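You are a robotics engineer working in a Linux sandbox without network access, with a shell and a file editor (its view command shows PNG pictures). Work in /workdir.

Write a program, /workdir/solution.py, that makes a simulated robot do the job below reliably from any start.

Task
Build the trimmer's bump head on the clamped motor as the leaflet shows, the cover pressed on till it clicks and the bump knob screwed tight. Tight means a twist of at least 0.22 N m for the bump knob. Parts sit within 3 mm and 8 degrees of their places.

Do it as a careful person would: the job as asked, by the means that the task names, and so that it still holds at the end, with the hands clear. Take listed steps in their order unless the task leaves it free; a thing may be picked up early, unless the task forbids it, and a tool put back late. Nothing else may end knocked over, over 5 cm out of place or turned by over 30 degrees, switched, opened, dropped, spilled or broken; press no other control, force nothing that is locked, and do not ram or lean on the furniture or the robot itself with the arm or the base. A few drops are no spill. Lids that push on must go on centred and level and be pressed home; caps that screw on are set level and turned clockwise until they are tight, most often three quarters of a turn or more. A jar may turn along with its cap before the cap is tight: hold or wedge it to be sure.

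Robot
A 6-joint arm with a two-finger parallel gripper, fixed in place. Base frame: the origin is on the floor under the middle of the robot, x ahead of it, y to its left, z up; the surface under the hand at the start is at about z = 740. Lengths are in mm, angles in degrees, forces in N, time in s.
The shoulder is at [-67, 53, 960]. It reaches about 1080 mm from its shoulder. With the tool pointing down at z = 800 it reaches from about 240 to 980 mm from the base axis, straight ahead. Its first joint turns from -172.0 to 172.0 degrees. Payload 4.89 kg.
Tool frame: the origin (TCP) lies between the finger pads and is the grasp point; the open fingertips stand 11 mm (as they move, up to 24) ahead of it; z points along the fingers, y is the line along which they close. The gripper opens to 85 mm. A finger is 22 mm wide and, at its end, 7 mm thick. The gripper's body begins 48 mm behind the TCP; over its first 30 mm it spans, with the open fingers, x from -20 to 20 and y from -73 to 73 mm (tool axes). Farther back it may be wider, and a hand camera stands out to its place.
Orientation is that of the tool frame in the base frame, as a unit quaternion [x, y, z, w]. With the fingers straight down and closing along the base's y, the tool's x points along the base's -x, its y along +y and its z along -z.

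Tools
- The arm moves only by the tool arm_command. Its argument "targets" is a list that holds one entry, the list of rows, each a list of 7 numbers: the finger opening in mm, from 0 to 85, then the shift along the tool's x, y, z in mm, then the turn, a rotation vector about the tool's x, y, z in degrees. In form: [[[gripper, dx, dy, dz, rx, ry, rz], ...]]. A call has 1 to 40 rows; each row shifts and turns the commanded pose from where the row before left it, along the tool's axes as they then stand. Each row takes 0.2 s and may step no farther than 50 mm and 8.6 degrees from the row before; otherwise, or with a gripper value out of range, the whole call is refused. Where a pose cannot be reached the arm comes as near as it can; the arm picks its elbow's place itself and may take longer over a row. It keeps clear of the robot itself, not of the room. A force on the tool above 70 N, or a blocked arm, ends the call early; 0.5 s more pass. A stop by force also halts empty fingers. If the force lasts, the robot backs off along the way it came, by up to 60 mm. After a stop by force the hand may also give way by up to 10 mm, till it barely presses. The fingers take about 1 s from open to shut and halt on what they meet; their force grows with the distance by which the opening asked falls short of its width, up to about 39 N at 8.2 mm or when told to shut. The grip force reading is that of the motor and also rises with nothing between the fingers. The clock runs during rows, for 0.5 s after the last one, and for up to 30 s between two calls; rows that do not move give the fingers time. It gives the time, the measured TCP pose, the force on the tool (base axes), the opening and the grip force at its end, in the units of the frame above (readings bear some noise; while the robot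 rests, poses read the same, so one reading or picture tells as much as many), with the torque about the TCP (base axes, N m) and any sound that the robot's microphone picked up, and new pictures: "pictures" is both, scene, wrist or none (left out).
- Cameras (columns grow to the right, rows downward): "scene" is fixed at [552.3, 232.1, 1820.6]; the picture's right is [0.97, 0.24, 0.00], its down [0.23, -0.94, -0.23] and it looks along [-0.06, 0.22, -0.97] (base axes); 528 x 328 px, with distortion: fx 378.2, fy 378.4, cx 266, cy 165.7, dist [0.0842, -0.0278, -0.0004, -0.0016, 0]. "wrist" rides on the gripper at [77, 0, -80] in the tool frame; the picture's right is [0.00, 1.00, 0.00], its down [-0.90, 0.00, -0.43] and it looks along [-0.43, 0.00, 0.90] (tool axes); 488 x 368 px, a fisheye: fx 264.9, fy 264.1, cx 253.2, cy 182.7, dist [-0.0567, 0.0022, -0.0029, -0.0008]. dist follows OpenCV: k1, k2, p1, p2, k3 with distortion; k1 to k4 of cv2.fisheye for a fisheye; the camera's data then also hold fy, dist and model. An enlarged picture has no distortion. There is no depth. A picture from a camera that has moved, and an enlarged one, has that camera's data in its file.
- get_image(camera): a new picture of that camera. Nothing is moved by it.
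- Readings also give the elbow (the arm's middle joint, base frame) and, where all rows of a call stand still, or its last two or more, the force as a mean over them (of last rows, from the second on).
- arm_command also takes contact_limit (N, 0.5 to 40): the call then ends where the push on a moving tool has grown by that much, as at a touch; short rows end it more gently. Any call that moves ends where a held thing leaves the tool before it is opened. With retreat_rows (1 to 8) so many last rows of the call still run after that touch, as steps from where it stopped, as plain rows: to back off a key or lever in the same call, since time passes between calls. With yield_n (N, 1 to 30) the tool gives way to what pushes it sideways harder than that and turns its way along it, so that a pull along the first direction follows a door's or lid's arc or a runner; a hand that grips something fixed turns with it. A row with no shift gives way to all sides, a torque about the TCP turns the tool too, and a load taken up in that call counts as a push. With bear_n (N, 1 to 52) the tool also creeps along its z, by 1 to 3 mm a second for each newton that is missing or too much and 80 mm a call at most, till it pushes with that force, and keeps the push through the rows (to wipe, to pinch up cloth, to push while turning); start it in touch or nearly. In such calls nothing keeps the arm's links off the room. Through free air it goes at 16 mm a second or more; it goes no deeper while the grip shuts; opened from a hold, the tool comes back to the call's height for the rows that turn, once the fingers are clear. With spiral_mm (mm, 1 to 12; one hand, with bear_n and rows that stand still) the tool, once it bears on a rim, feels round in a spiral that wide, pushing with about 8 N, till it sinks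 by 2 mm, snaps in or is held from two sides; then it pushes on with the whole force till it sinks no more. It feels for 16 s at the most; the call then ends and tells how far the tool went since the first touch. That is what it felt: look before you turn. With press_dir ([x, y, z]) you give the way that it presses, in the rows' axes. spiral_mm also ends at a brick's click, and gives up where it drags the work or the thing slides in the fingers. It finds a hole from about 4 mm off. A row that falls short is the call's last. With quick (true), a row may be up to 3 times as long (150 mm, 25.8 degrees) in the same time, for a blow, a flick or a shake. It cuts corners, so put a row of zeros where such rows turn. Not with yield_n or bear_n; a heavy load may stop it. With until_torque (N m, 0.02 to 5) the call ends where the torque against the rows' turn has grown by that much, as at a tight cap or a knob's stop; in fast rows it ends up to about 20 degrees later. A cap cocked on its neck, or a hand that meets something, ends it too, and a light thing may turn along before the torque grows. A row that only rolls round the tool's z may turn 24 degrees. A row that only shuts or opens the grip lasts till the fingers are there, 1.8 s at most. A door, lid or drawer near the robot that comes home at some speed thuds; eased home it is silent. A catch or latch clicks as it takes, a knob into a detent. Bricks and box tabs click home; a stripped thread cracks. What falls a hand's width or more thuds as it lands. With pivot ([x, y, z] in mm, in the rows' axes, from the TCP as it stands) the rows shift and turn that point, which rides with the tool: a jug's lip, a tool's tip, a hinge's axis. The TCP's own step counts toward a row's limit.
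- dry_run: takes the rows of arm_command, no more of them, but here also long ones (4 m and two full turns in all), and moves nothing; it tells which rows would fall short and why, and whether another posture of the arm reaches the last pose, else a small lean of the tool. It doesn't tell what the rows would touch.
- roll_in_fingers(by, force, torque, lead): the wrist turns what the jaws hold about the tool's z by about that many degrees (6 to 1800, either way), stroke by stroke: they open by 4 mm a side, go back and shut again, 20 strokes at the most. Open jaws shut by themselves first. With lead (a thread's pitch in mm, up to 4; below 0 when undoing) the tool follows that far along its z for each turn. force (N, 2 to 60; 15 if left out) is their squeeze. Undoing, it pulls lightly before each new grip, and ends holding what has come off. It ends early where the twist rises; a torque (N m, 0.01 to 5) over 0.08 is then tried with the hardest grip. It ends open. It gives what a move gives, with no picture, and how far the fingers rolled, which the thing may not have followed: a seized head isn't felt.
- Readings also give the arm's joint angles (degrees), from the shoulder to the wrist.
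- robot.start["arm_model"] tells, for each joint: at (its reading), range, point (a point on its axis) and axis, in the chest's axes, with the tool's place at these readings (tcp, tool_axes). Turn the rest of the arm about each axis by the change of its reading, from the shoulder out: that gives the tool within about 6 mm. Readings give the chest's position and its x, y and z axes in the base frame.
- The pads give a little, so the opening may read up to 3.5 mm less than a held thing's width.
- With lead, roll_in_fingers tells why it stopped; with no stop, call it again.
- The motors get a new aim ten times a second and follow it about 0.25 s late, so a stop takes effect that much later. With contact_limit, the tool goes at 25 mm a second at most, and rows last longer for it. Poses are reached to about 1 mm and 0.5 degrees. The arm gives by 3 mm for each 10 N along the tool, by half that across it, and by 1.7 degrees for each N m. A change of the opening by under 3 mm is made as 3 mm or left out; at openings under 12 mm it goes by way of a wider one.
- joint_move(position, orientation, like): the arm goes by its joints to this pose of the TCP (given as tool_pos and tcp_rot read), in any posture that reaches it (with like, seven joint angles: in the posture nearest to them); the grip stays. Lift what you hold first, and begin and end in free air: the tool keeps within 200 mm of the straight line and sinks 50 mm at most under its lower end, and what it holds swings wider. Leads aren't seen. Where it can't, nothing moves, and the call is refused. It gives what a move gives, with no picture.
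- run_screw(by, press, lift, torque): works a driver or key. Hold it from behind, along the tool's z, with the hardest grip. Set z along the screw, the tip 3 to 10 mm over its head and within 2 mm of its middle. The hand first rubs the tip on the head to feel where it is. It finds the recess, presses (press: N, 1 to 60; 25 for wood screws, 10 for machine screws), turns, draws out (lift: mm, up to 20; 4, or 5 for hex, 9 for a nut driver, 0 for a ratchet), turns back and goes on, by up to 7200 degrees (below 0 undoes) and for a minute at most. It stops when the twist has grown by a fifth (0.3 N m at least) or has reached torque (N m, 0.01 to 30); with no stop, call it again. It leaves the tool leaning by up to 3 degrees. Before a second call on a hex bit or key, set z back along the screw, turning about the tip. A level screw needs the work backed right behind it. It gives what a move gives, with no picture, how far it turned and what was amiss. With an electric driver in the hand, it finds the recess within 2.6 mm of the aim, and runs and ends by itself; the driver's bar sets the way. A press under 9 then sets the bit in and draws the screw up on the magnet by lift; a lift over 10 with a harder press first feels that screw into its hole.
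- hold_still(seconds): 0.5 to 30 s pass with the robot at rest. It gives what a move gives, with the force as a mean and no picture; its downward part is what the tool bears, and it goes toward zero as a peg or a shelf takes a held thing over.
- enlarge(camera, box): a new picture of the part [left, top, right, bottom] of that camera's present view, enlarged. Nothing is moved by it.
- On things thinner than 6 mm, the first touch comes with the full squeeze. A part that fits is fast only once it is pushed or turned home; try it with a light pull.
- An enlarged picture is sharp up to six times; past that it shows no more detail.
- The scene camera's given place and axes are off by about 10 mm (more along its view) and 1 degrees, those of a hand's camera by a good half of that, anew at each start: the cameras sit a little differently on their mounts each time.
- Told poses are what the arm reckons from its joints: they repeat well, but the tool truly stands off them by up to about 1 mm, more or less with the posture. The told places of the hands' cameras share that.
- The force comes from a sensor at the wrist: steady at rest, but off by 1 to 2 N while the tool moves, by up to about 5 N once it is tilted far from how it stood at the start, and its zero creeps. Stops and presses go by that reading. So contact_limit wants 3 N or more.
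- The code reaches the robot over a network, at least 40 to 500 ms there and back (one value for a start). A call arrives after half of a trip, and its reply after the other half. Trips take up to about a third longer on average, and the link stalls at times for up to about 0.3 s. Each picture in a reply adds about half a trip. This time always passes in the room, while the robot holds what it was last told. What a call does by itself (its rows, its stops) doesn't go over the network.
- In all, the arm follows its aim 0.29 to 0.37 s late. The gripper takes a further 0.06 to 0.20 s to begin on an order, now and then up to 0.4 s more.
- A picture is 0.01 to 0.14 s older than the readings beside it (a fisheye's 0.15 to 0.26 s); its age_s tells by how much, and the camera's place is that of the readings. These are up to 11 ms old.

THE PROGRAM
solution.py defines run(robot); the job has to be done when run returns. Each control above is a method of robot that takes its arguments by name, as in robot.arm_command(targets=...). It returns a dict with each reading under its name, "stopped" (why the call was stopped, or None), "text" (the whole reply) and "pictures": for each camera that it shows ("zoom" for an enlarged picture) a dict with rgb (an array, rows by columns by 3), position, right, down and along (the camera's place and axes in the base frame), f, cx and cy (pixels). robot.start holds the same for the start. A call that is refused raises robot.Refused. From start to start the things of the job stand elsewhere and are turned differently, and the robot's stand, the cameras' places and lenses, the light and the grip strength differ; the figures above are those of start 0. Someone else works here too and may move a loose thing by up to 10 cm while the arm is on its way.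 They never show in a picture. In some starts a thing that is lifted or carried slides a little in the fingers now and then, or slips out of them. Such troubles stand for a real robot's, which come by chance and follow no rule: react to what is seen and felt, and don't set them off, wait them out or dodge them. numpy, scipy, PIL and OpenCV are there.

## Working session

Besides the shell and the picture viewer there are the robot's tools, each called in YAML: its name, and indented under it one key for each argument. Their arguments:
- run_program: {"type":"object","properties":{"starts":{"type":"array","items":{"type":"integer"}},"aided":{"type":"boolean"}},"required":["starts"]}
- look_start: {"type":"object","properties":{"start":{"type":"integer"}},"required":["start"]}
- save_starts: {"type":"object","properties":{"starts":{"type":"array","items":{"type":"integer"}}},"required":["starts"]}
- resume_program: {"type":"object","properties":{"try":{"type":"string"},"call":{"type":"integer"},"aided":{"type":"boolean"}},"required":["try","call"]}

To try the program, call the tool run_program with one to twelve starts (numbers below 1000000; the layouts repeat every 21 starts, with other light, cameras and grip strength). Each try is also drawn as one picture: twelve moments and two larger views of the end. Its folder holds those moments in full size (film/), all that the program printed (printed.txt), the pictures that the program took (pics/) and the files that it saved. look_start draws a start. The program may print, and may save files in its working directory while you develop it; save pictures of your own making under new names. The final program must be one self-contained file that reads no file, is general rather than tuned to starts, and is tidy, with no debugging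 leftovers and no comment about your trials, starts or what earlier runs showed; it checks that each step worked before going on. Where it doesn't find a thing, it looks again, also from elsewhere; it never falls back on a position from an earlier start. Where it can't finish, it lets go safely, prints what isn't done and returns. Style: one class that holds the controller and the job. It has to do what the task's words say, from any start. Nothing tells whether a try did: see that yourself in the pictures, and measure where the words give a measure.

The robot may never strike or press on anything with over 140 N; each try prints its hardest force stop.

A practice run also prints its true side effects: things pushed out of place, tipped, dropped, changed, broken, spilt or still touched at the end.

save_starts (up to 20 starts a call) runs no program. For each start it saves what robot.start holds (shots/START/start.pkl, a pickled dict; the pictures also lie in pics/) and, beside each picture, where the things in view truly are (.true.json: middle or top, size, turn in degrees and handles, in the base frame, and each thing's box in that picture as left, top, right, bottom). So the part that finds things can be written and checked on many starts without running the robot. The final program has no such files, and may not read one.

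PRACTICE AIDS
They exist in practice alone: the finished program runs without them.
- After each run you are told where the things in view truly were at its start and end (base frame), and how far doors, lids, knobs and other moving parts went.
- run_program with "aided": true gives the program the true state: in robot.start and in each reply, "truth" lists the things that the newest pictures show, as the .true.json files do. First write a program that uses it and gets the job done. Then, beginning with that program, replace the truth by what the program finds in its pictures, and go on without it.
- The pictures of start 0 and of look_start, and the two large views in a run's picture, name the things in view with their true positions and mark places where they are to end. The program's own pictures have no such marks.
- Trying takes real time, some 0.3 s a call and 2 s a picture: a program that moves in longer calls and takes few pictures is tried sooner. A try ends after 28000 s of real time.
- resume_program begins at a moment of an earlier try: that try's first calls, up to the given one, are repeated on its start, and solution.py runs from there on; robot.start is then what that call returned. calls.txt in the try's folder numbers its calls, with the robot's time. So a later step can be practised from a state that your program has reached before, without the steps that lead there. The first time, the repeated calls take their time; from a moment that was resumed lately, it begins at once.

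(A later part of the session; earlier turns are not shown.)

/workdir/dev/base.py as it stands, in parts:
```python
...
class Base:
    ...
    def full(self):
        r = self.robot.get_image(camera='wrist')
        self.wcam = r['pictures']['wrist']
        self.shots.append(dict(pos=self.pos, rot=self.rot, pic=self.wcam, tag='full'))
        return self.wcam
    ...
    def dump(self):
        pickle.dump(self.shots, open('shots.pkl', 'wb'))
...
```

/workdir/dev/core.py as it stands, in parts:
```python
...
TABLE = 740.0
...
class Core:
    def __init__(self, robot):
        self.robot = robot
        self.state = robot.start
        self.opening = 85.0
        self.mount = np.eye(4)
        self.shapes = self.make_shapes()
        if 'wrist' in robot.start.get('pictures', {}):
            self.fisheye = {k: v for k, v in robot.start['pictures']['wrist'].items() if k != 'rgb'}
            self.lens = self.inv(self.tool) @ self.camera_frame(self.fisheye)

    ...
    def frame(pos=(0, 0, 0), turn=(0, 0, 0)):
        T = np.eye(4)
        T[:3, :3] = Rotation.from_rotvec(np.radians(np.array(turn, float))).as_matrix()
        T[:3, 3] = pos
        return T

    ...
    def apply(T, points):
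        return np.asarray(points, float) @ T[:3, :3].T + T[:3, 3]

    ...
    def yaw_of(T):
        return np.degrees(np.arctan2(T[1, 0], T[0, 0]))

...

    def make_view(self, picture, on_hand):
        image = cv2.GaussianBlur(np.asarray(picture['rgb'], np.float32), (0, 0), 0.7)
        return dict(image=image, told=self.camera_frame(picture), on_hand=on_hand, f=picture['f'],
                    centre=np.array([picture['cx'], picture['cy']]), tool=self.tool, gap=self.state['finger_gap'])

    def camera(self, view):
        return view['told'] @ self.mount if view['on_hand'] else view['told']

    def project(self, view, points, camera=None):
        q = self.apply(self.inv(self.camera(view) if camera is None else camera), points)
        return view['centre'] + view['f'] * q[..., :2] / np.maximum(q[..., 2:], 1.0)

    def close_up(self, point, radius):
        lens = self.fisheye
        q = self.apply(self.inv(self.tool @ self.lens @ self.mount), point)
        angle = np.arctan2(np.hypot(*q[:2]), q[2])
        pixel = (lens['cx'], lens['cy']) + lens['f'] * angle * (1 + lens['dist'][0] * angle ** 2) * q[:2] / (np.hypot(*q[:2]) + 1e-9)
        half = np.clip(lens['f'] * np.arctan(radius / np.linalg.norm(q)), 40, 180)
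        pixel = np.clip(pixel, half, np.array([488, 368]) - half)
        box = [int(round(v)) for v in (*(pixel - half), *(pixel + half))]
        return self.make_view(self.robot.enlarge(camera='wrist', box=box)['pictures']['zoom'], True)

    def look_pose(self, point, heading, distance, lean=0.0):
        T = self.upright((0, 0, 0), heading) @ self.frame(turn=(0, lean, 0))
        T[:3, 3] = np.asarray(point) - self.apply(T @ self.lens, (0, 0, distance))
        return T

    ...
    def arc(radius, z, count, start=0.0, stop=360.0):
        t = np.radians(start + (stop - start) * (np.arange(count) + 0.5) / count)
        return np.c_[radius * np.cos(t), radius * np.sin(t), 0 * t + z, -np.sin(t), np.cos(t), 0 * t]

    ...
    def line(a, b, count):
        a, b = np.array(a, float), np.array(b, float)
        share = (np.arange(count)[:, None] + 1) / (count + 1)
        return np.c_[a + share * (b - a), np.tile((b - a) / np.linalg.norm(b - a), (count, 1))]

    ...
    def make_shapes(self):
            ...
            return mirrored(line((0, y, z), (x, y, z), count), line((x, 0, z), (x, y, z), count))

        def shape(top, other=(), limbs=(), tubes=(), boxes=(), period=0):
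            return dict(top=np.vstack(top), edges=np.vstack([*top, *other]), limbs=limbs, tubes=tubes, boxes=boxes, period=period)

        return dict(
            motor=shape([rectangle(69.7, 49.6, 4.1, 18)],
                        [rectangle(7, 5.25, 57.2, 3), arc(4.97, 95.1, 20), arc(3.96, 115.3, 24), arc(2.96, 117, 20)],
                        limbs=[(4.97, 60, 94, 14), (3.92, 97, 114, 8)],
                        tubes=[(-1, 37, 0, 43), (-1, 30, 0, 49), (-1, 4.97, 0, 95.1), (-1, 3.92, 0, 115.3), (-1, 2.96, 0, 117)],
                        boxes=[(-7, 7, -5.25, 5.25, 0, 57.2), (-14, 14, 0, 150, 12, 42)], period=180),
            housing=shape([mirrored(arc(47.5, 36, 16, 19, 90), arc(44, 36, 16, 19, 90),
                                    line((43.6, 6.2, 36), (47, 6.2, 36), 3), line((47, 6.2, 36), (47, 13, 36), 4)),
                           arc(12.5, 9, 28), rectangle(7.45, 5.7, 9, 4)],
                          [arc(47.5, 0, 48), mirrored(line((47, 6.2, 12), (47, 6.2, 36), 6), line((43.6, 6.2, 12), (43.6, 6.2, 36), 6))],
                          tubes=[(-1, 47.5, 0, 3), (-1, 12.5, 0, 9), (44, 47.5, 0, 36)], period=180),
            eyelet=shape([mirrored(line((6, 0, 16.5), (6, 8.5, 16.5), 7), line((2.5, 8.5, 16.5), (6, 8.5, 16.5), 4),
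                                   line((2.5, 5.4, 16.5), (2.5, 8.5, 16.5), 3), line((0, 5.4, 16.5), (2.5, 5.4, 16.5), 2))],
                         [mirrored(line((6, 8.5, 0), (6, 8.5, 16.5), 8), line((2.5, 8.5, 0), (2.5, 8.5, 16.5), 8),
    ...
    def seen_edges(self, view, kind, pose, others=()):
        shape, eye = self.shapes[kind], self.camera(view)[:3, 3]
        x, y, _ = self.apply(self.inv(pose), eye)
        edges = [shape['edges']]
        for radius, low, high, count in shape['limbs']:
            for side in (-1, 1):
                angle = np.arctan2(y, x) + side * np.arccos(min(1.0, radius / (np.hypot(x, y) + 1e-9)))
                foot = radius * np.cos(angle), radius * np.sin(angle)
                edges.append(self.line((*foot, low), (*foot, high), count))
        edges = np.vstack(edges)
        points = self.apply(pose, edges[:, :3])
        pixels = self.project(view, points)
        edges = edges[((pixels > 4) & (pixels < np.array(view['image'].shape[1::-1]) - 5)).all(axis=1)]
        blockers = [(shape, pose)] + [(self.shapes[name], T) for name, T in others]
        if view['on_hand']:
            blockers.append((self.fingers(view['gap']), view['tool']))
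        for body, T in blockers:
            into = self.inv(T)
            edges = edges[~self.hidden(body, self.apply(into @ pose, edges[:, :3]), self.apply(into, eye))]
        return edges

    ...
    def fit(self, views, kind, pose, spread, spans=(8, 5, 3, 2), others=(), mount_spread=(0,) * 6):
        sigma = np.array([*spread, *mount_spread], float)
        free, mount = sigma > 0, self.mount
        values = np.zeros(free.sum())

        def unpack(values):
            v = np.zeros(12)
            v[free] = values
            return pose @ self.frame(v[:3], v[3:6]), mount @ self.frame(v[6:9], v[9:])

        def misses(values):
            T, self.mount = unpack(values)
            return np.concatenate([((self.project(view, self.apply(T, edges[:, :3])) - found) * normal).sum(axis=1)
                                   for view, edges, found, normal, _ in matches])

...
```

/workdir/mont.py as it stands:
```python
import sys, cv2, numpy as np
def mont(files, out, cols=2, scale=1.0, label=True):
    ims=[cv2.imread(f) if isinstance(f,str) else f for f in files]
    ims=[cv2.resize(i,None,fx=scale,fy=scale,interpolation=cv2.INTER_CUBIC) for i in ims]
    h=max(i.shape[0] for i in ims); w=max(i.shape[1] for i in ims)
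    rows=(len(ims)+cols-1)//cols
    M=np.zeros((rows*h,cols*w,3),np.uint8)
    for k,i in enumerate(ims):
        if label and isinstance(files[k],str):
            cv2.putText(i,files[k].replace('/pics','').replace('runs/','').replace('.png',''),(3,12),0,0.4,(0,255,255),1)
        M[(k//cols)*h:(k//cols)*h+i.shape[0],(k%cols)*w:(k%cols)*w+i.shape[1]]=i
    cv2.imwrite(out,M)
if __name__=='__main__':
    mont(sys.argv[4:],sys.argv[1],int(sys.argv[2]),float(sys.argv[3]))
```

View /workdir/v/all_a.png

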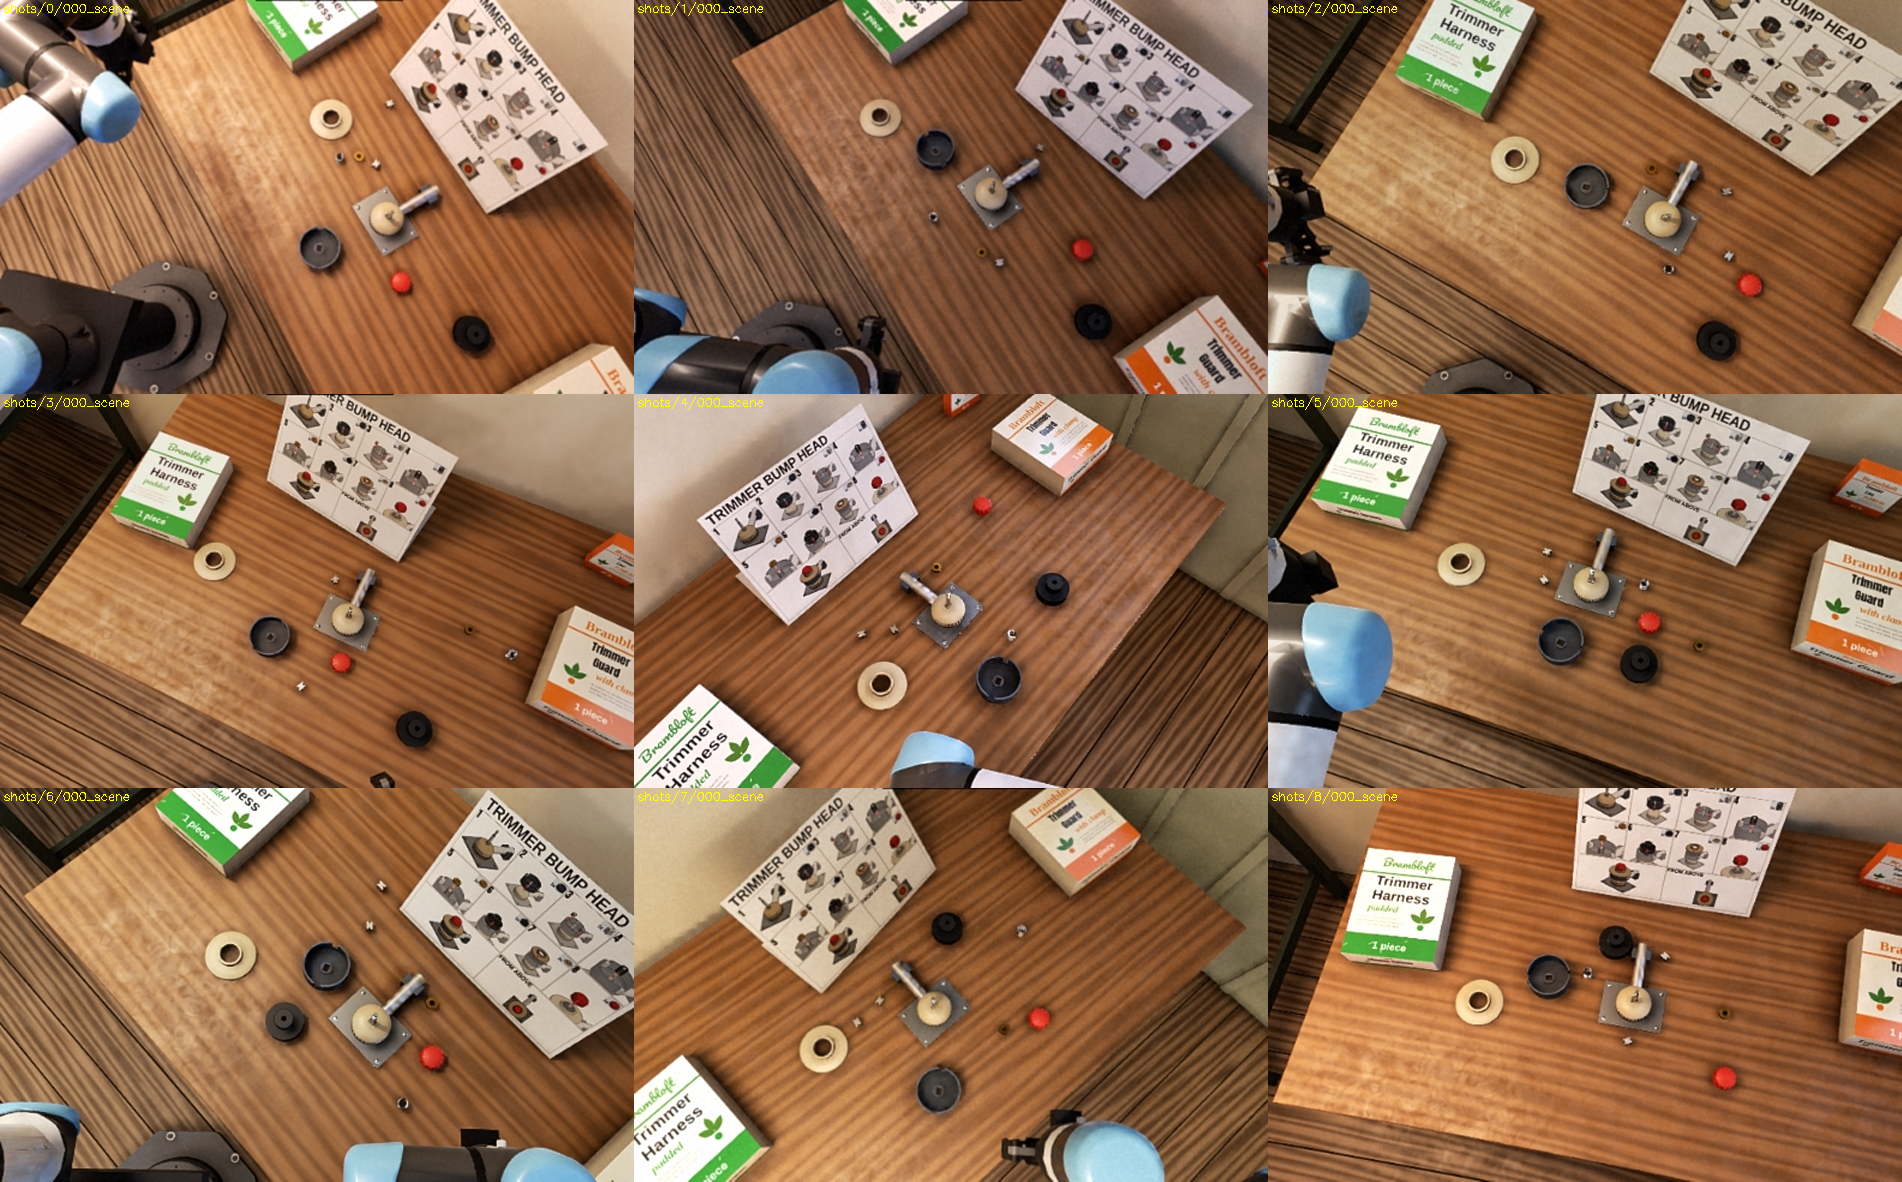

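View /workdir/v/all_b.png

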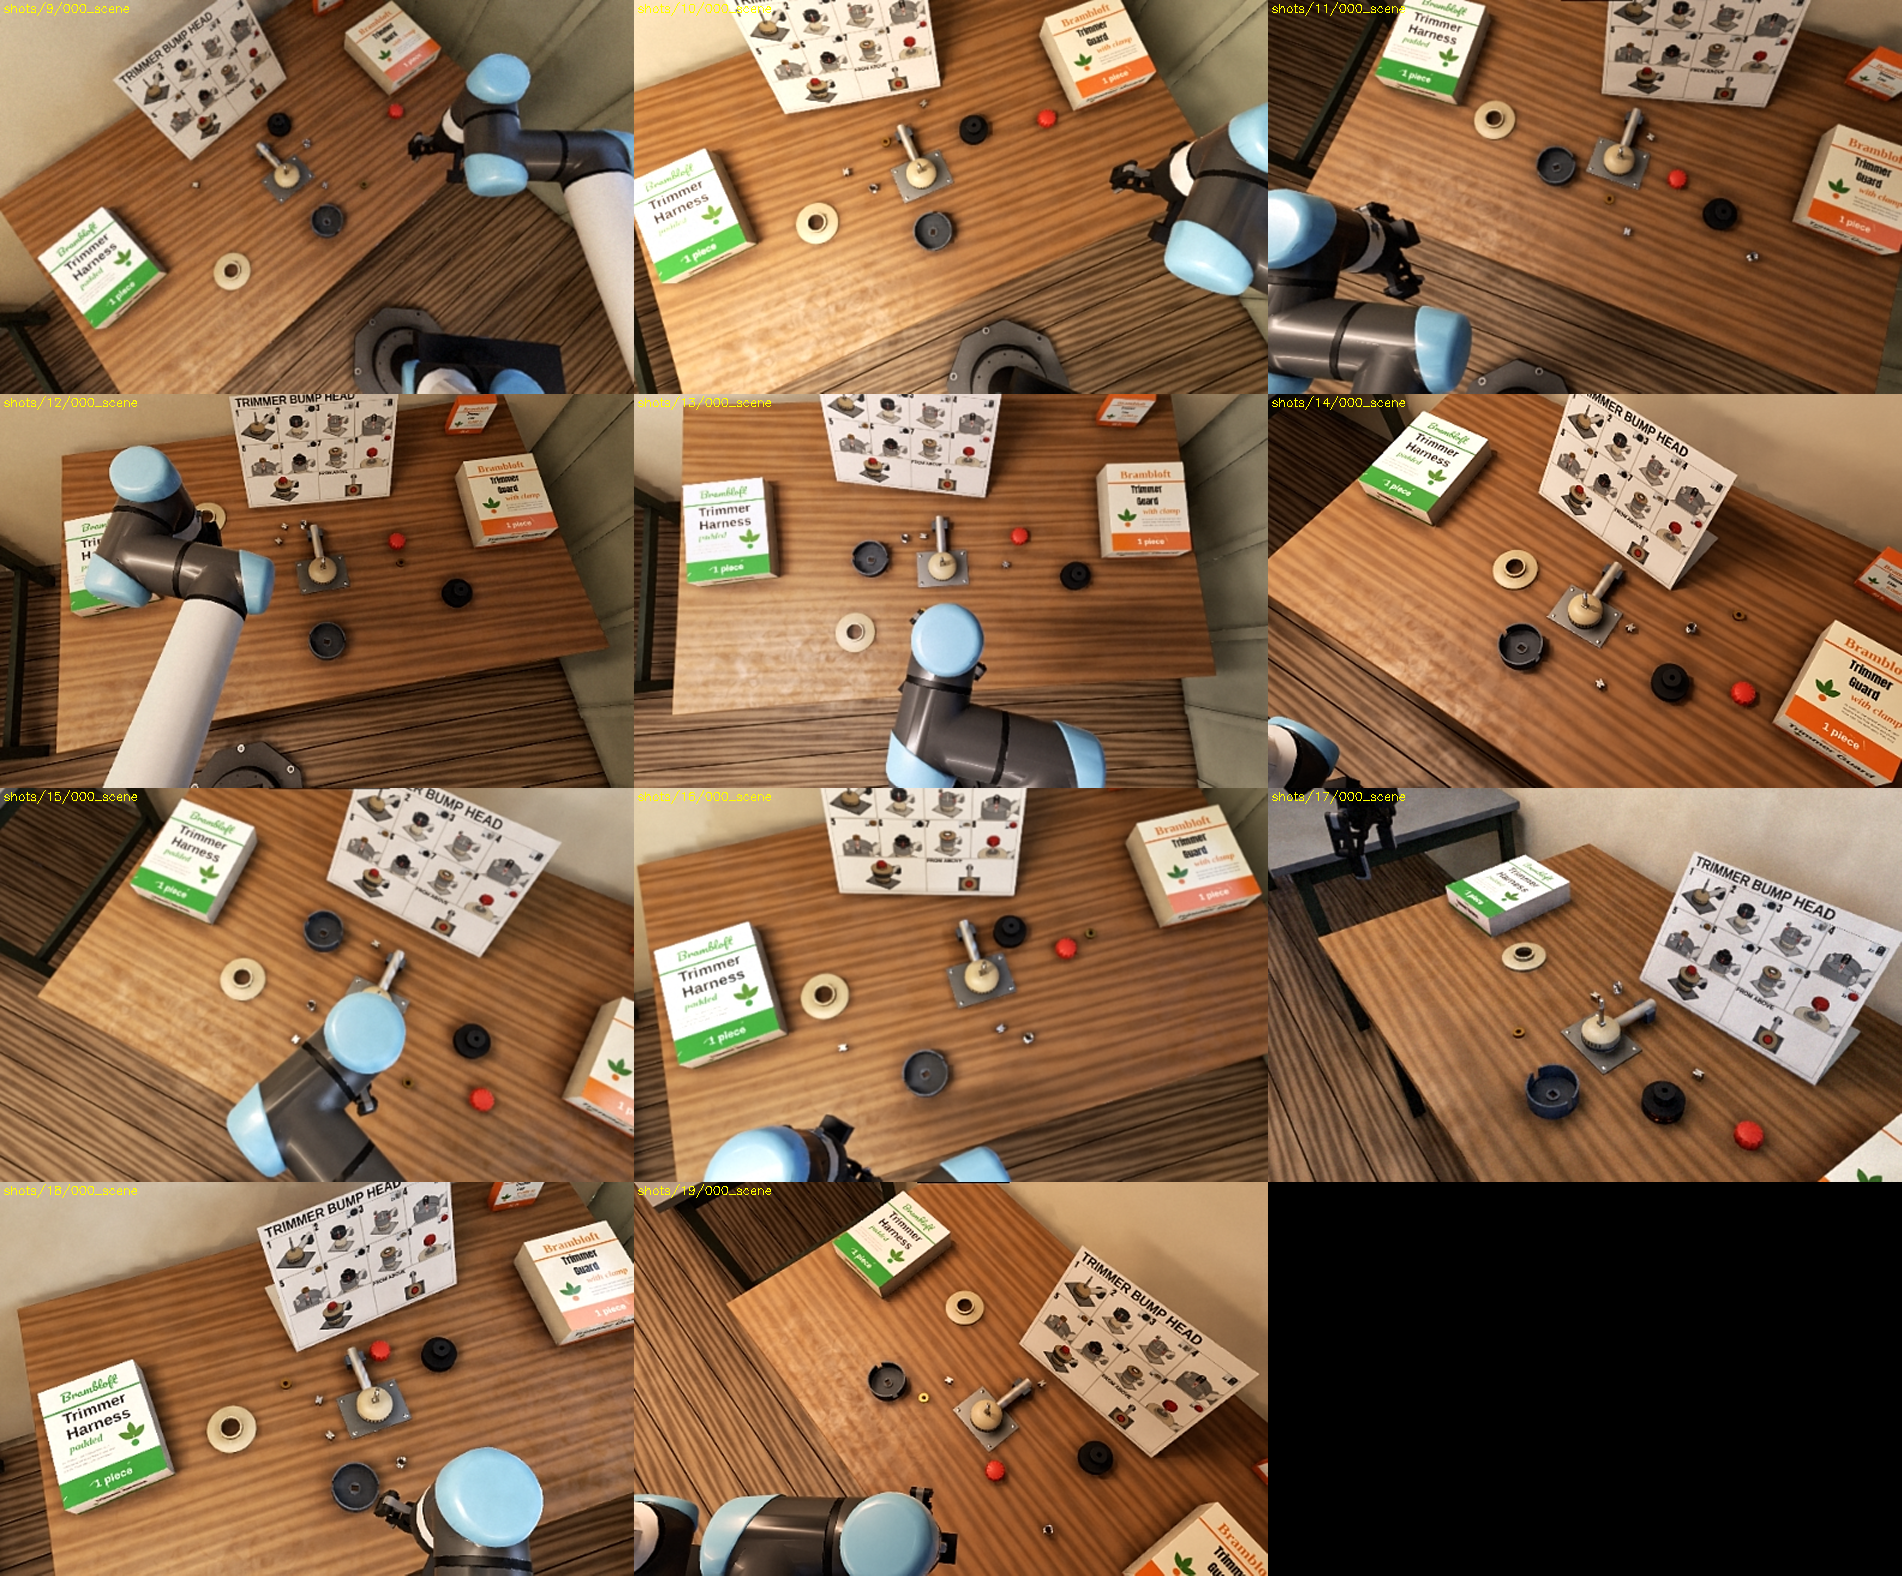

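```bash
cd /workdir && python3 - <<'E'
import json,glob
for f in sorted(glob.glob('shots/*/pics/*.true.json')):
    for t in json.load(open(f))['things']:
        if t['name'] not in ('spool housing','line eyelet','coil spring','thrust collar','wound spool','housing cover','bump knob'):
            print(f, t)
E
cat runs/008_start0/calls.txt | tail -20; ls runs/002_start0/pics runs/003_start0/pics | head -60
```

```text
221 359.0 s arm_command
222 360.2 s arm_command
223 361.4 s arm_command
224 362.6 s arm_command
225 363.0 s enlarge
226 366.1 s arm_command
227 366.4 s enlarge
228 367.9 s hold_still
229 369.7 s arm_command
230 371.2 s arm_command
231 372.8 s arm_command
232 374.4 s arm_command
233 376.0 s arm_command
234 377.5 s arm_command
235 432.1 s roll_in_fingers
236 432.4 s get_image
237 489.5 s roll_in_fingers
238 489.9 s get_image
239 551.5 s roll_in_fingers
240 551.9 s get_image
runs/002_start0/pics:
000_scene.json
000_scene.png
000_wrist.json
000_wrist.png
001_zoom.json
001_zoom.png
002_zoom.json
002_zoom.png
003_zoom.json
003_zoom.png
004_zoom.json
004_zoom.png
005_zoom.json
005_zoom.png
006_zoom.json
006_zoom.png
007_zoom.json
007_zoom.png
008_zoom.json
008_zoom.png
009_zoom.json
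009_zoom.png

runs/003_start0/pics:
000_scene.json
000_scene.png
000_wrist.json
000_wrist.png
002_scene.json
002_scene.png
002_wrist.json
002_wrist.png
003_wrist.json
003_wrist.png
004_zoom.json
004_zoom.png
008_wrist.json
008_wrist.png
009_zoom.json
009_zoom.png
014_wrist.json
014_wrist.png
015_zoom.json
015_zoom.png
020_wrist.json
020_wrist.png
021_zoom.json
021_zoom.png
026_zoom.json
026_zoom.png
031_zoom.json
031_zoom.png
036_zoom.json
036_zoom.png
041_zoom.json
041_zoom.png
```

```bash
cd /workdir && grep -il "leaflet\|box\"" -r runs/*/printed.txt; grep -h -o "{'name': '[^']*'" -r runs/*/printed.txt | sort | uniq -c; cat runs/002_start0/pics/003_zoom.json; echo; python3 mont.py v/z.png 3 1.0 runs/002_start0/pics/00[1-9]_zoom.png
```

```text
runs/006_start0/printed.txt
      5 {'name': 'bump knob'
      3 {'name': 'coil spring'
      3 {'name': 'housing cover'
      1 {'name': 'leaflet'
      4 {'name': 'line eyelet'
      3 {'name': 'spool housing'
      3 {'name': 'thrust collar'
      3 {'name': 'wound spool'
{"position": [552.3, 232.1, 1820.6], "right": [0.9707, 0.2403, 0.0], "down": [0.2338, -0.9444, -0.231], "along": [-0.0555, 0.2243, -0.9729], "f": 1577.9, "cx": -485.1, "cy": 675.7, "age_s": 0.062}
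```

View /workdir/v/z.png

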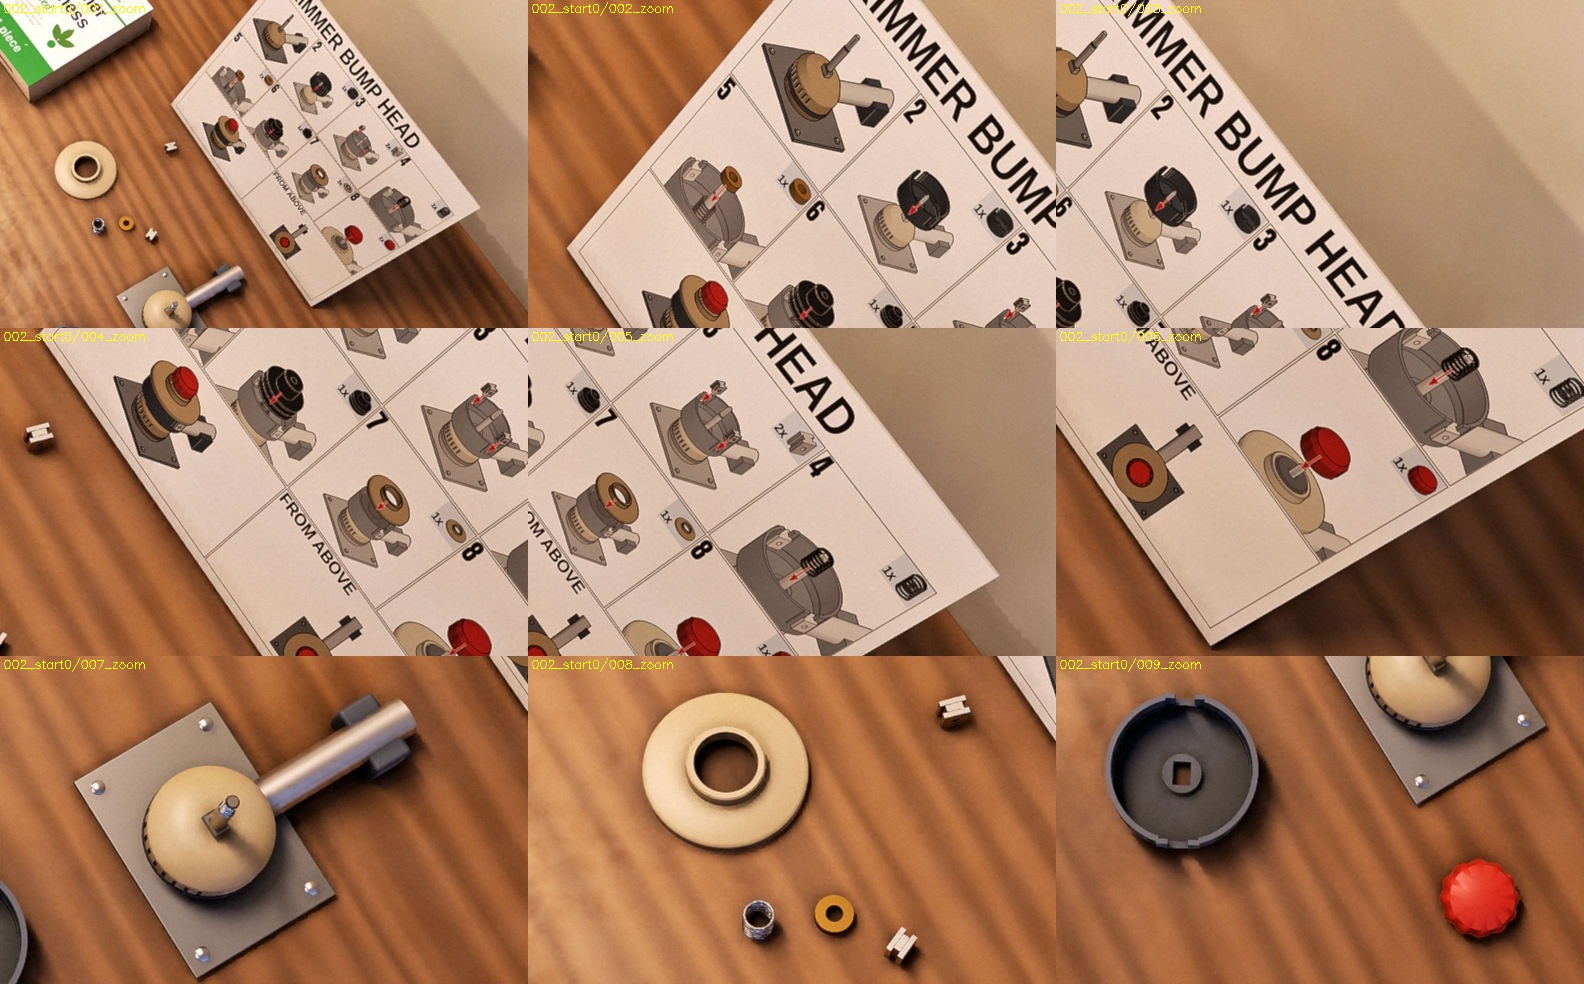

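```bash
cd /workdir && python3 - <<'E'
s=open('dev/core.py').read()
s=s.replace("""        self.mount = np.eye(4)
""","""        self.mounts = dict(wrist=np.eye(4), scene=np.eye(4))
""")
s=s.replace("""    def make_view(self, picture, on_hand):""","""    def make_view(self, picture, camera):""").replace("on_hand=on_hand","camera=camera")
s=s.replace("""        return view['told'] @ self.mount if view['on_hand'] else view['told']""","""        return view['told'] @ self.mounts[view['camera']]""")
s=s.replace("self.tool @ self.lens @ self.mount)","self.tool @ self.lens @ self.mounts['wrist'])").replace("['pictures']['zoom'], True)","['pictures']['zoom'], 'wrist')")
s=s.replace("if view['on_hand']:","if view['camera'] == 'wrist':")
s=s.replace("free, mount = sigma > 0, self.mount","free, camera = sigma > 0, views[0]['camera']\n        mount = self.mounts[camera]").replace("T, self.mount = unpack","T, self.mounts[camera] = unpack")
s=s.replace("""    def look_pose(""","""    def overview(self, zoom=4):
        scene = self.robot.start['pictures']['scene']
        height, width = scene['rgb'].shape[:2]
        whole = dict(scene, f=zoom * scene['f'], cx=zoom * scene['cx'], cy=zoom * scene['cy'],
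                     rgb=np.zeros((zoom * height, zoom * width, 3), np.uint8))
        wide, high = width / zoom * 1.06, height / zoom * 1.06
        for left in np.linspace(0, width - wide, zoom):
            for top in np.linspace(0, height - high, zoom):
                box = [int(round(v)) for v in (left, top, left + wide, top + high)]
                tile = self.robot.enlarge(camera='scene', box=box)['pictures']['zoom']
                scale = whole['f'] / tile['f']
                warp = np.array([[scale, 0, whole['cx'] - scale * tile['cx']], [0, scale, whole['cy'] - scale * tile['cy']]])
                cv2.warpAffine(np.asarray(tile['rgb'], np.uint8), warp, (zoom * width, zoom * height), whole['rgb'],
                               borderMode=cv2.BORDER_TRANSPARENT)
        return self.make_view(whole, 'scene')

    def plan_view(self, view, centre, half, pixel, z):
        steps = np.arange(-round(half / pixel), round(half / pixel) + 1) * pixel
        x, y = np.meshgrid(centre[0] + steps, centre[1] + steps)
        grid = self.project(view, np.stack([x, y, 0 * x + z], axis=2)).astype(np.float32)
        middle = len(steps) // 2
        shrink = np.linalg.norm(grid[middle, middle + 1] - grid[middle, middle])
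        image = cv2.GaussianBlur(view['image'], (0, 0), max(0.3, 0.45 * shrink))
        return cv2.remap(image, grid, None, cv2.INTER_LINEAR, borderMode=cv2.BORDER_REPLICATE), steps

    def search(self, view, kind, centre, half, count=4, yaws=None, base=TABLE):
        shape = self.shapes[kind]
        edges = shape['top']
        radius = np.hypot(edges[:, 0], edges[:, 1]).max()
        pixel = np.clip(radius / 20, 0.5, 2.5)
        size = int(radius / pixel) + 2
        levels = []
        for z in np.unique(edges[:, 2]):
            plan, steps = self.plan_view(view, centre, half + size * pixel, pixel, base + z)
            plan = np.sqrt(plan + 4)
            gx, gy = (cv2.Sobel(plan, -1, *d) / 8 for d in ((1, 0), (0, 1)))
            c, s, e = (cv2.GaussianBlur(v.sum(axis=2), (0, 0), 0.8) for v in (gx * gx - gy * gy, 2 * gx * gy, gx * gx + gy * gy))
            levels.append((edges[edges[:, 2] == z], c / (e + 0.12), s / (e + 0.12)))
        if yaws is None:
            yaws = np.arange(0, shape['period'] or 1, 6.0 if radius > 30 else 10.0)
        best, turn = np.full(c.shape, -1, np.float32), np.zeros(c.shape, np.float32)
        for yaw in yaws:
            score = 0
            for level, c, s in levels:
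                R = self.frame(turn=(0, 0, yaw))
                cells = np.round(self.apply(R, level[:, :3])[:, :2] / pixel).astype(int) + size
                tx, ty, _ = self.apply(R, level[:, 3:]).T
                for field, weights in ((c, ty * ty - tx * tx), (s, -2 * tx * ty)):
                    kernel = np.zeros((2 * size + 1,) * 2, np.float32)
                    np.add.at(kernel, (cells[:, 1], cells[:, 0]), weights / len(edges))
                    score = score + cv2.filter2D(field, -1, kernel)
            turn[score > best] = yaw
            best = np.maximum(best, score)
        best, turn, steps = best[size:-size, size:-size].copy(), turn[size:-size, size:-size], steps[size:-size]
        found = []
        for _ in range(count):
            row, column = np.unravel_index(best.argmax(), best.shape)
            found.append((float(best[row, column]), self.frame((centre[0] + steps[column], centre[1] + steps[row], base), (0, 0, turn[row, column]))))
            cv2.circle(best, (int(column), int(row)), int(0.4 * size), -1, -1)
        return found

    def look_pose(""")
s=s.replace("""        def shape(top, other=(), limbs=(), tubes=(), boxes=(), period=0):
            return dict(top=np.vstack(top), edges=np.vstack([*top, *other]),""","""        def shape(top, other=(), rough=(), limbs=(), tubes=(), boxes=(), period=0):
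            return dict(top=np.vstack([*top, *rough]), edges=np.vstack([*top, *other]),""")
s=s.replace("""                        limbs=[(4.97, 60""","""                        rough=[arc(38, 24, 60, 115, 425), line((13, 45, 28), (13, 150, 28), 30), line((-13, 45, 28), (-13, 150, 28), 30)],
                        limbs=[(4.97, 60""").replace("(-14, 14, 0, 150, 12, 42)], period=180)","(-14, 14, 0, 150, 12, 42)], period=360)")
open('dev/core2.py','w').write(s)
E
cat > dev/t1.py <<'E'
import sys,pickle,json,time; sys.path.insert(0,'dev')
from core2 import *
class R: pass
out={}
for i in range(20):
    r=R(); r.start=pickle.load(open(f'shots/{i}/start.pkl','rb')); b=Core(r)
    sc=r.start['pictures']['scene']; K=np.array([[sc['f'],0,sc['cx']],[0,sc['fy'],sc['cy']],[0,0,1]])
    v=b.make_view(dict(sc,rgb=cv2.undistort(sc['rgb'],K,sc['dist'])),'scene')
    c=sc['position']+sc['along']*(740-sc['position'][2])/sc['along'][2]
    t=time.time(); f=b.search(v,'motor',c,400,4); 
    T=json.load(open(f'shots/{i}/pics/000_scene.true.json'))['things']
    print(i,np.round(c[:2]),[(round(s,2),*np.round(P[:2,3]).tolist(),round(b.yaw_of(P))) for s,P in f],round(time.time()-t,1))
    out[i]=f[0][1]
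pickle.dump(out,open('dev/motors.pkl','wb'))
E
python3 dev/t1.py
```

```text
0 [491. 481.] [(0.72, 656.0, 469.0, -48), (0.38, 453.0, 679.0, -144), (0.36, 891.0, 254.0, 42), (0.35, 548.0, 371.0, -138)] 1.7
1 [536. 533.] [(0.74, 624.0, 556.0, -42), (0.4, 296.0, 701.0, 42), (0.39, 764.0, 836.0, -30), (0.37, 894.0, 306.0, -138)] 1.7
2 [532. 560.] [(0.7, 674.0, 473.0, -48), (0.4, 714.0, 203.0, 48), (0.4, 409.0, 703.0, 42), (0.38, 542.0, 590.0, 36)] 1.7
3 [598. 536.] [(0.7, 638.0, 441.0, -42), (0.43, 358.0, 691.0, 48), (0.42, 695.0, 158.0, 42), (0.37, 440.0, 446.0, -138)] 1.6
4 [693. 344.] [(0.64, 638.0, 359.0, -48), (0.42, 470.0, 502.0, 48), (0.39, 675.0, 119.0, -138), (0.37, 475.0, 267.0, -138)] 1.7
5 [595. 538.] [(0.75, 605.0, 543.0, -48), (0.41, 365.0, 715.0, 48), (0.41, 608.0, 340.0, -138), (0.41, 928.0, 310.0, 42)] 1.7
6 [ 534. -416.] [(0.77, 454.0, -519.0, -138), (0.43, 912.0, -54.0, 138), (0.42, 572.0, -426.0, -54), (0.41, 587.0, -219.0, -48)] 1.6
7 [720. 464.] [(0.7, 657.0, 504.0, -48), (0.44, 550.0, 732.0, 42), (0.43, 855.0, 484.0, -138), (0.41, 492.0, 484.0, -138)] 1.7
8 [638. 582.] [(0.76, 698.0, 487.0, -42), (0.42, 425.0, 692.0, -144), (0.42, 750.0, 634.0, 48), (0.41, 570.0, 637.0, 42)] 1.7
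9 [539. 407.] [(0.61, 599.0, 509.0, -42), (0.4, 292.0, 629.0, 42), (0.4, 772.0, 552.0, -138), (0.33, 254.0, 42.0, -132)] 1.7
10 [494. 420.] [(0.71, 521.0, 522.0, -42), (0.44, 406.0, 432.0, -138), (0.4, 689.0, 437.0, -132), (0.39, 316.0, 730.0, 24)] 1.7
11 [547. 524.] [(0.68, 655.0, 577.0, -48), (0.42, 507.0, 624.0, 42), (0.4, 407.0, 797.0, 48), (0.38, 820.0, 357.0, 42)] 1.7
12 [366. 570.] [(0.66, 384.0, 623.0, 0), (0.39, 29.0, 690.0, 72), (0.38, 726.0, 493.0, -96), (0.38, 336.0, 905.0, -6)] 1.8
13 [536. 443.] [(0.69, 568.0, 513.0, -48), (0.42, 778.0, 215.0, 42), (0.39, 451.0, 665.0, 42), (0.37, 301.0, 263.0, -150)] 1.7
14 [665. 415.] [(0.73, 645.0, 363.0, -48), (0.44, 500.0, 500.0, 42), (0.43, 977.0, 125.0, 42), (0.39, 930.0, 520.0, -60)] 1.7
15 [544. 584.] [(0.42, 187.0, 944.0, -132), (0.4, 652.0, 501.0, -42), (0.4, 392.0, 669.0, -138), (0.37, 589.0, 716.0, 42)] 1.8
16 [631. 511.] [(0.69, 673.0, 464.0, -48), (0.4, 463.0, 744.0, -144), (0.4, 808.0, 779.0, -60), (0.38, 993.0, 236.0, 42)] 1.8
17 [511. 704.] [(0.61, 556.0, 546.0, -48), (0.39, 341.0, 776.0, 66), (0.38, 678.0, 396.0, -138), (0.37, 608.0, 669.0, 42)] 1.8
18 [667. 556.] [(0.69, 659.0, 421.0, -42), (0.46, 492.0, 681.0, -138), (0.43, 769.0, 474.0, -132), (0.4, 824.0, 339.0, 42)] 1.7
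19 [552. 569.] [(0.74, 637.0, 479.0, -48), (0.45, 897.0, 391.0, -138), (0.42, 195.0, 921.0, -132), (0.41, 552.0, 769.0, -138)] 1.8
```

```bash
cd /workdir && grep -o "{'name': 'leaflet[^}]*}" runs/006_start0/printed.txt; cat > dev/t2.py <<'E'
import sys,pickle,json,time; sys.path.insert(0,'dev')
from core2 import *
class R: pass
Ms=pickle.load(open('dev/motors.pkl','rb'))
ims=[]
for i in range(20):
    r=R(); r.start=pickle.load(open(f'shots/{i}/start.pkl','rb')); b=Core(r)
    sc=r.start['pictures']['scene']; K=np.array([[sc['f'],0,sc['cx']],[0,sc['fy'],sc['cy']],[0,0,1]])
    v=b.make_view(dict(sc,rgb=cv2.undistort(sc['rgb'],K,sc['dist'])),'scene')
    M=Ms[i] if i!=15 else b.frame((652,501,740),(0,0,-44))
    M,q=b.fit([v],'motor',M,(3,3,0,0,0,4),spans=(3,2))
    x,y=np.meshgrid(np.arange(-600,600,2.5),np.arange(400,-300,-2.5))
    g=b.project(v,b.apply(M,np.stack([x,y,0*x],2))).astype(np.float32)
    im=cv2.remap(v['image'],g,None,cv2.INTER_LINEAR).astype(np.uint8)[...,::-1].copy()
    for k in range(0,480,40): cv2.line(im,(k,0),(k,280),(255,255,0),1) if k==240 else cv2.line(im,(k,0),(k,5),(255,255,0),1)
    for k in (80,): cv2.line(im,(0,k),(480,k),(255,255,0),1)
    cv2.putText(im,'%d yaw %.0f'%(i,b.yaw_of(M)),(5,270),0,0.5,(0,255,255))
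    ims.append(im)
cv2.imwrite('v/plan.png',np.vstack([np.hstack(ims[k:k+4]) for k in range(0,20,4)]))
E
python3 dev/t2.py
```

```text
{'name': 'leaflet', 'centre': [800.0, 733.0, 873.0], 'size': [420.0, 193.0, 265.0], 'yaw': -45.0, 'tilt': 0, 'foot_top_z': [740.0, 1005.0]}
```

View /workdir/v/plan.png

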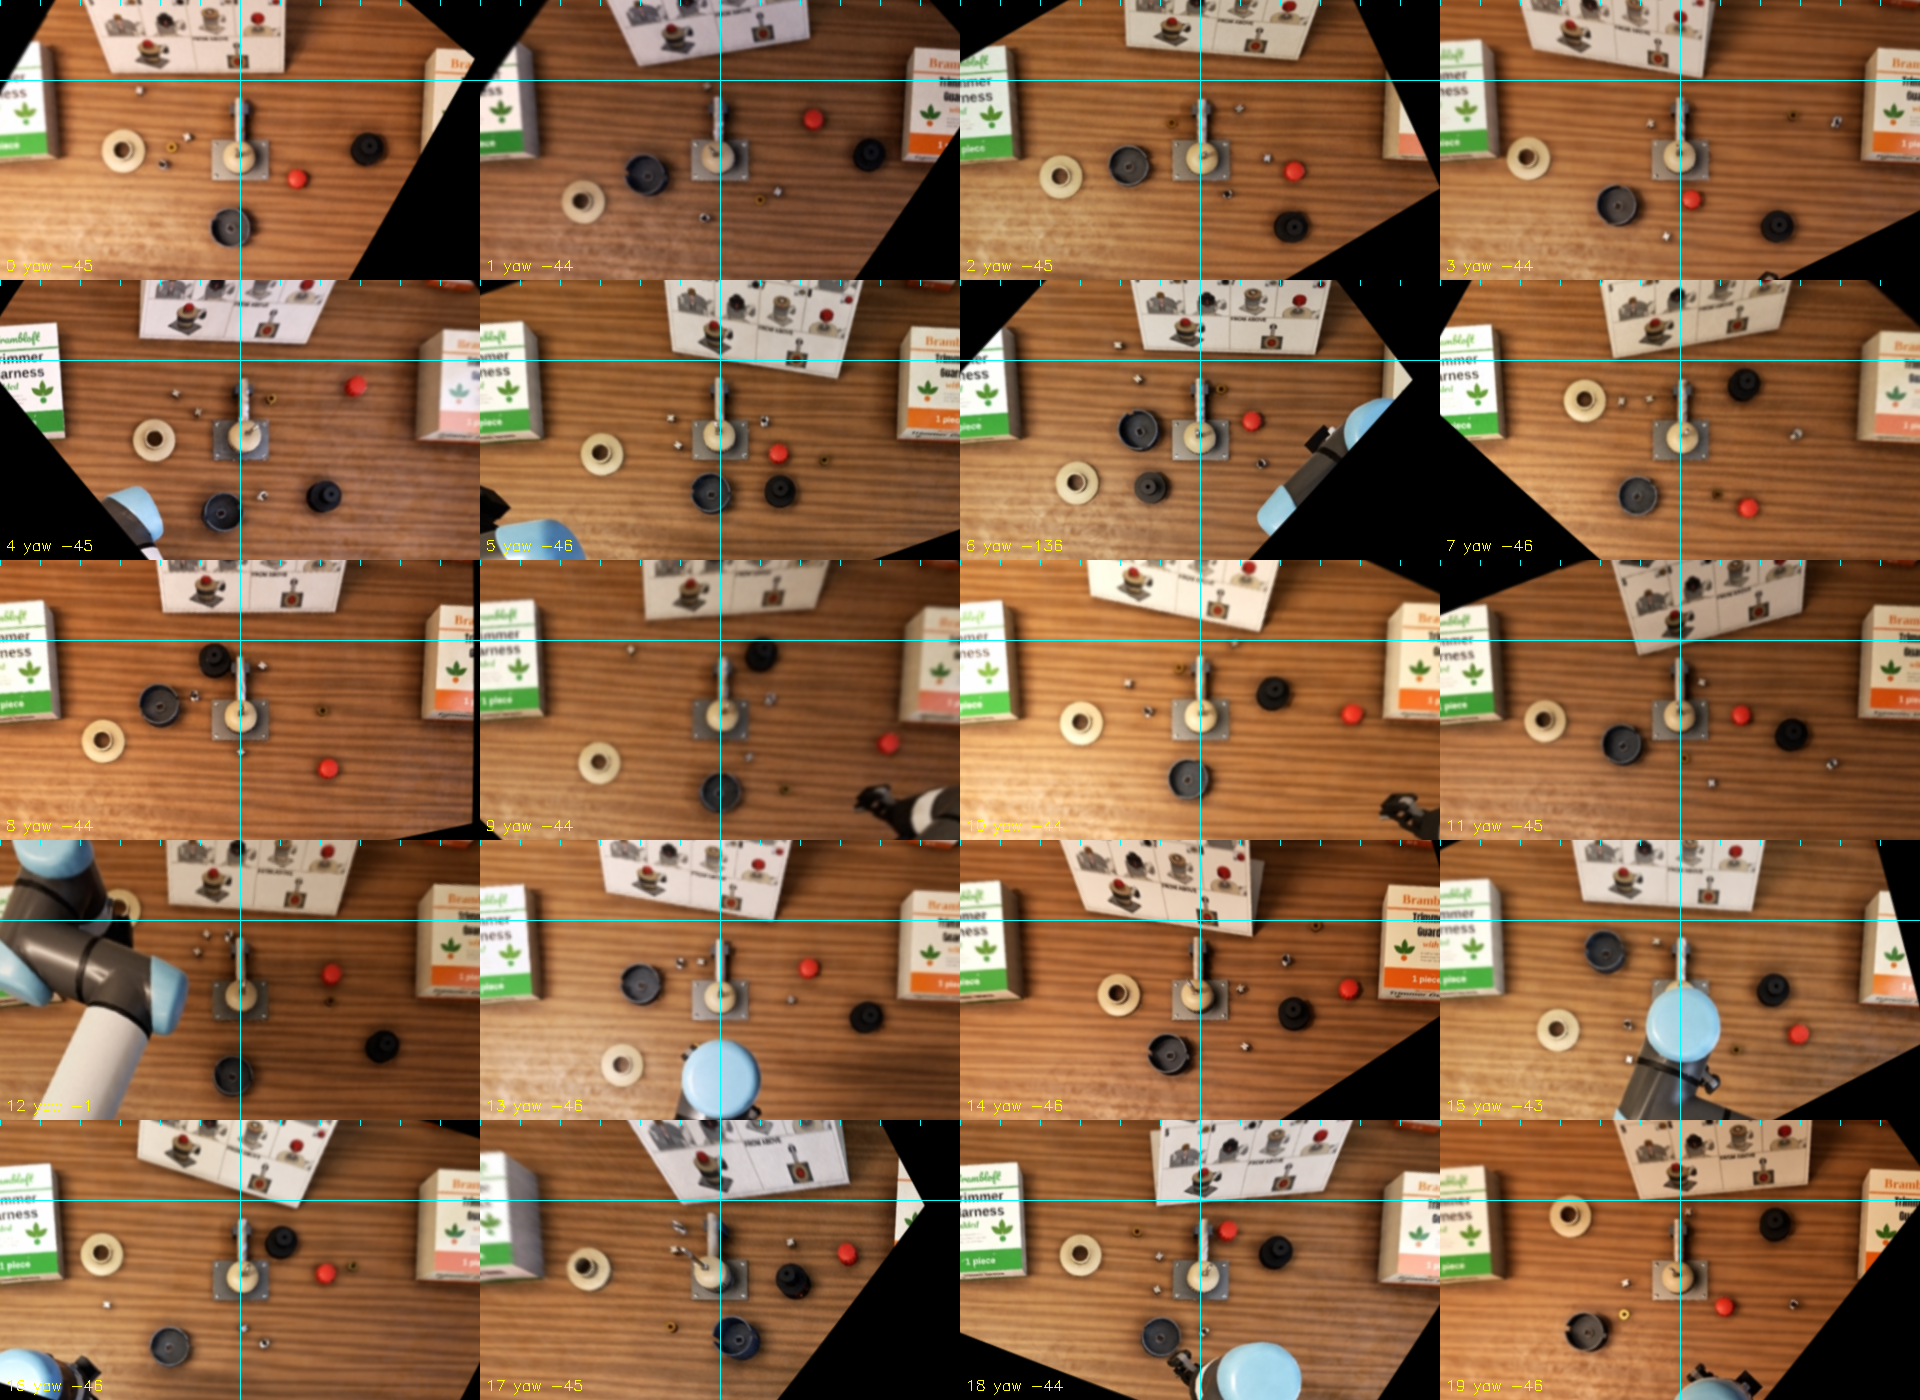

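```bash
cd /workdir && cat > dev/t3.py <<'E'
import sys,pickle,json,time; sys.path.insert(0,'dev')
from core2 import *
def back(n,px,z):
    j=json.load(open(f'runs/002_start0/pics/{n:03d}_zoom.json'))
    d=np.array(j['along'])+np.array(j['right'])*(px[0]-j['cx'])/j['f']+np.array(j['down'])*(px[1]-j['cy'])/j['f']
    p=np.array(j['position']); return p+d*(740+z-p[2])/d[2]
fl=back(2,(40,247),2); fr=back(6,(156,316),2)
print(fl,fr,np.linalg.norm(fl-fr))
u=(fr-fl)/np.linalg.norm(fr-fl); n=np.array([-u[1],u[0],0])
for z in (255,260,265):
    tr=back(5,(470,247),z); print(z,(tr-fr)@u,(tr-fr)@n)
E
python3 dev/t3.py
```

```text
[588.95731966 849.26927944 742.        ] [890.60726286 543.9746419  742.        ] 429.18236676580165
255 1.6553530904276317 159.97443255488764
260 1.5488549652727426 156.22063887324884
265 1.4423568401177682 152.46684519160993
```

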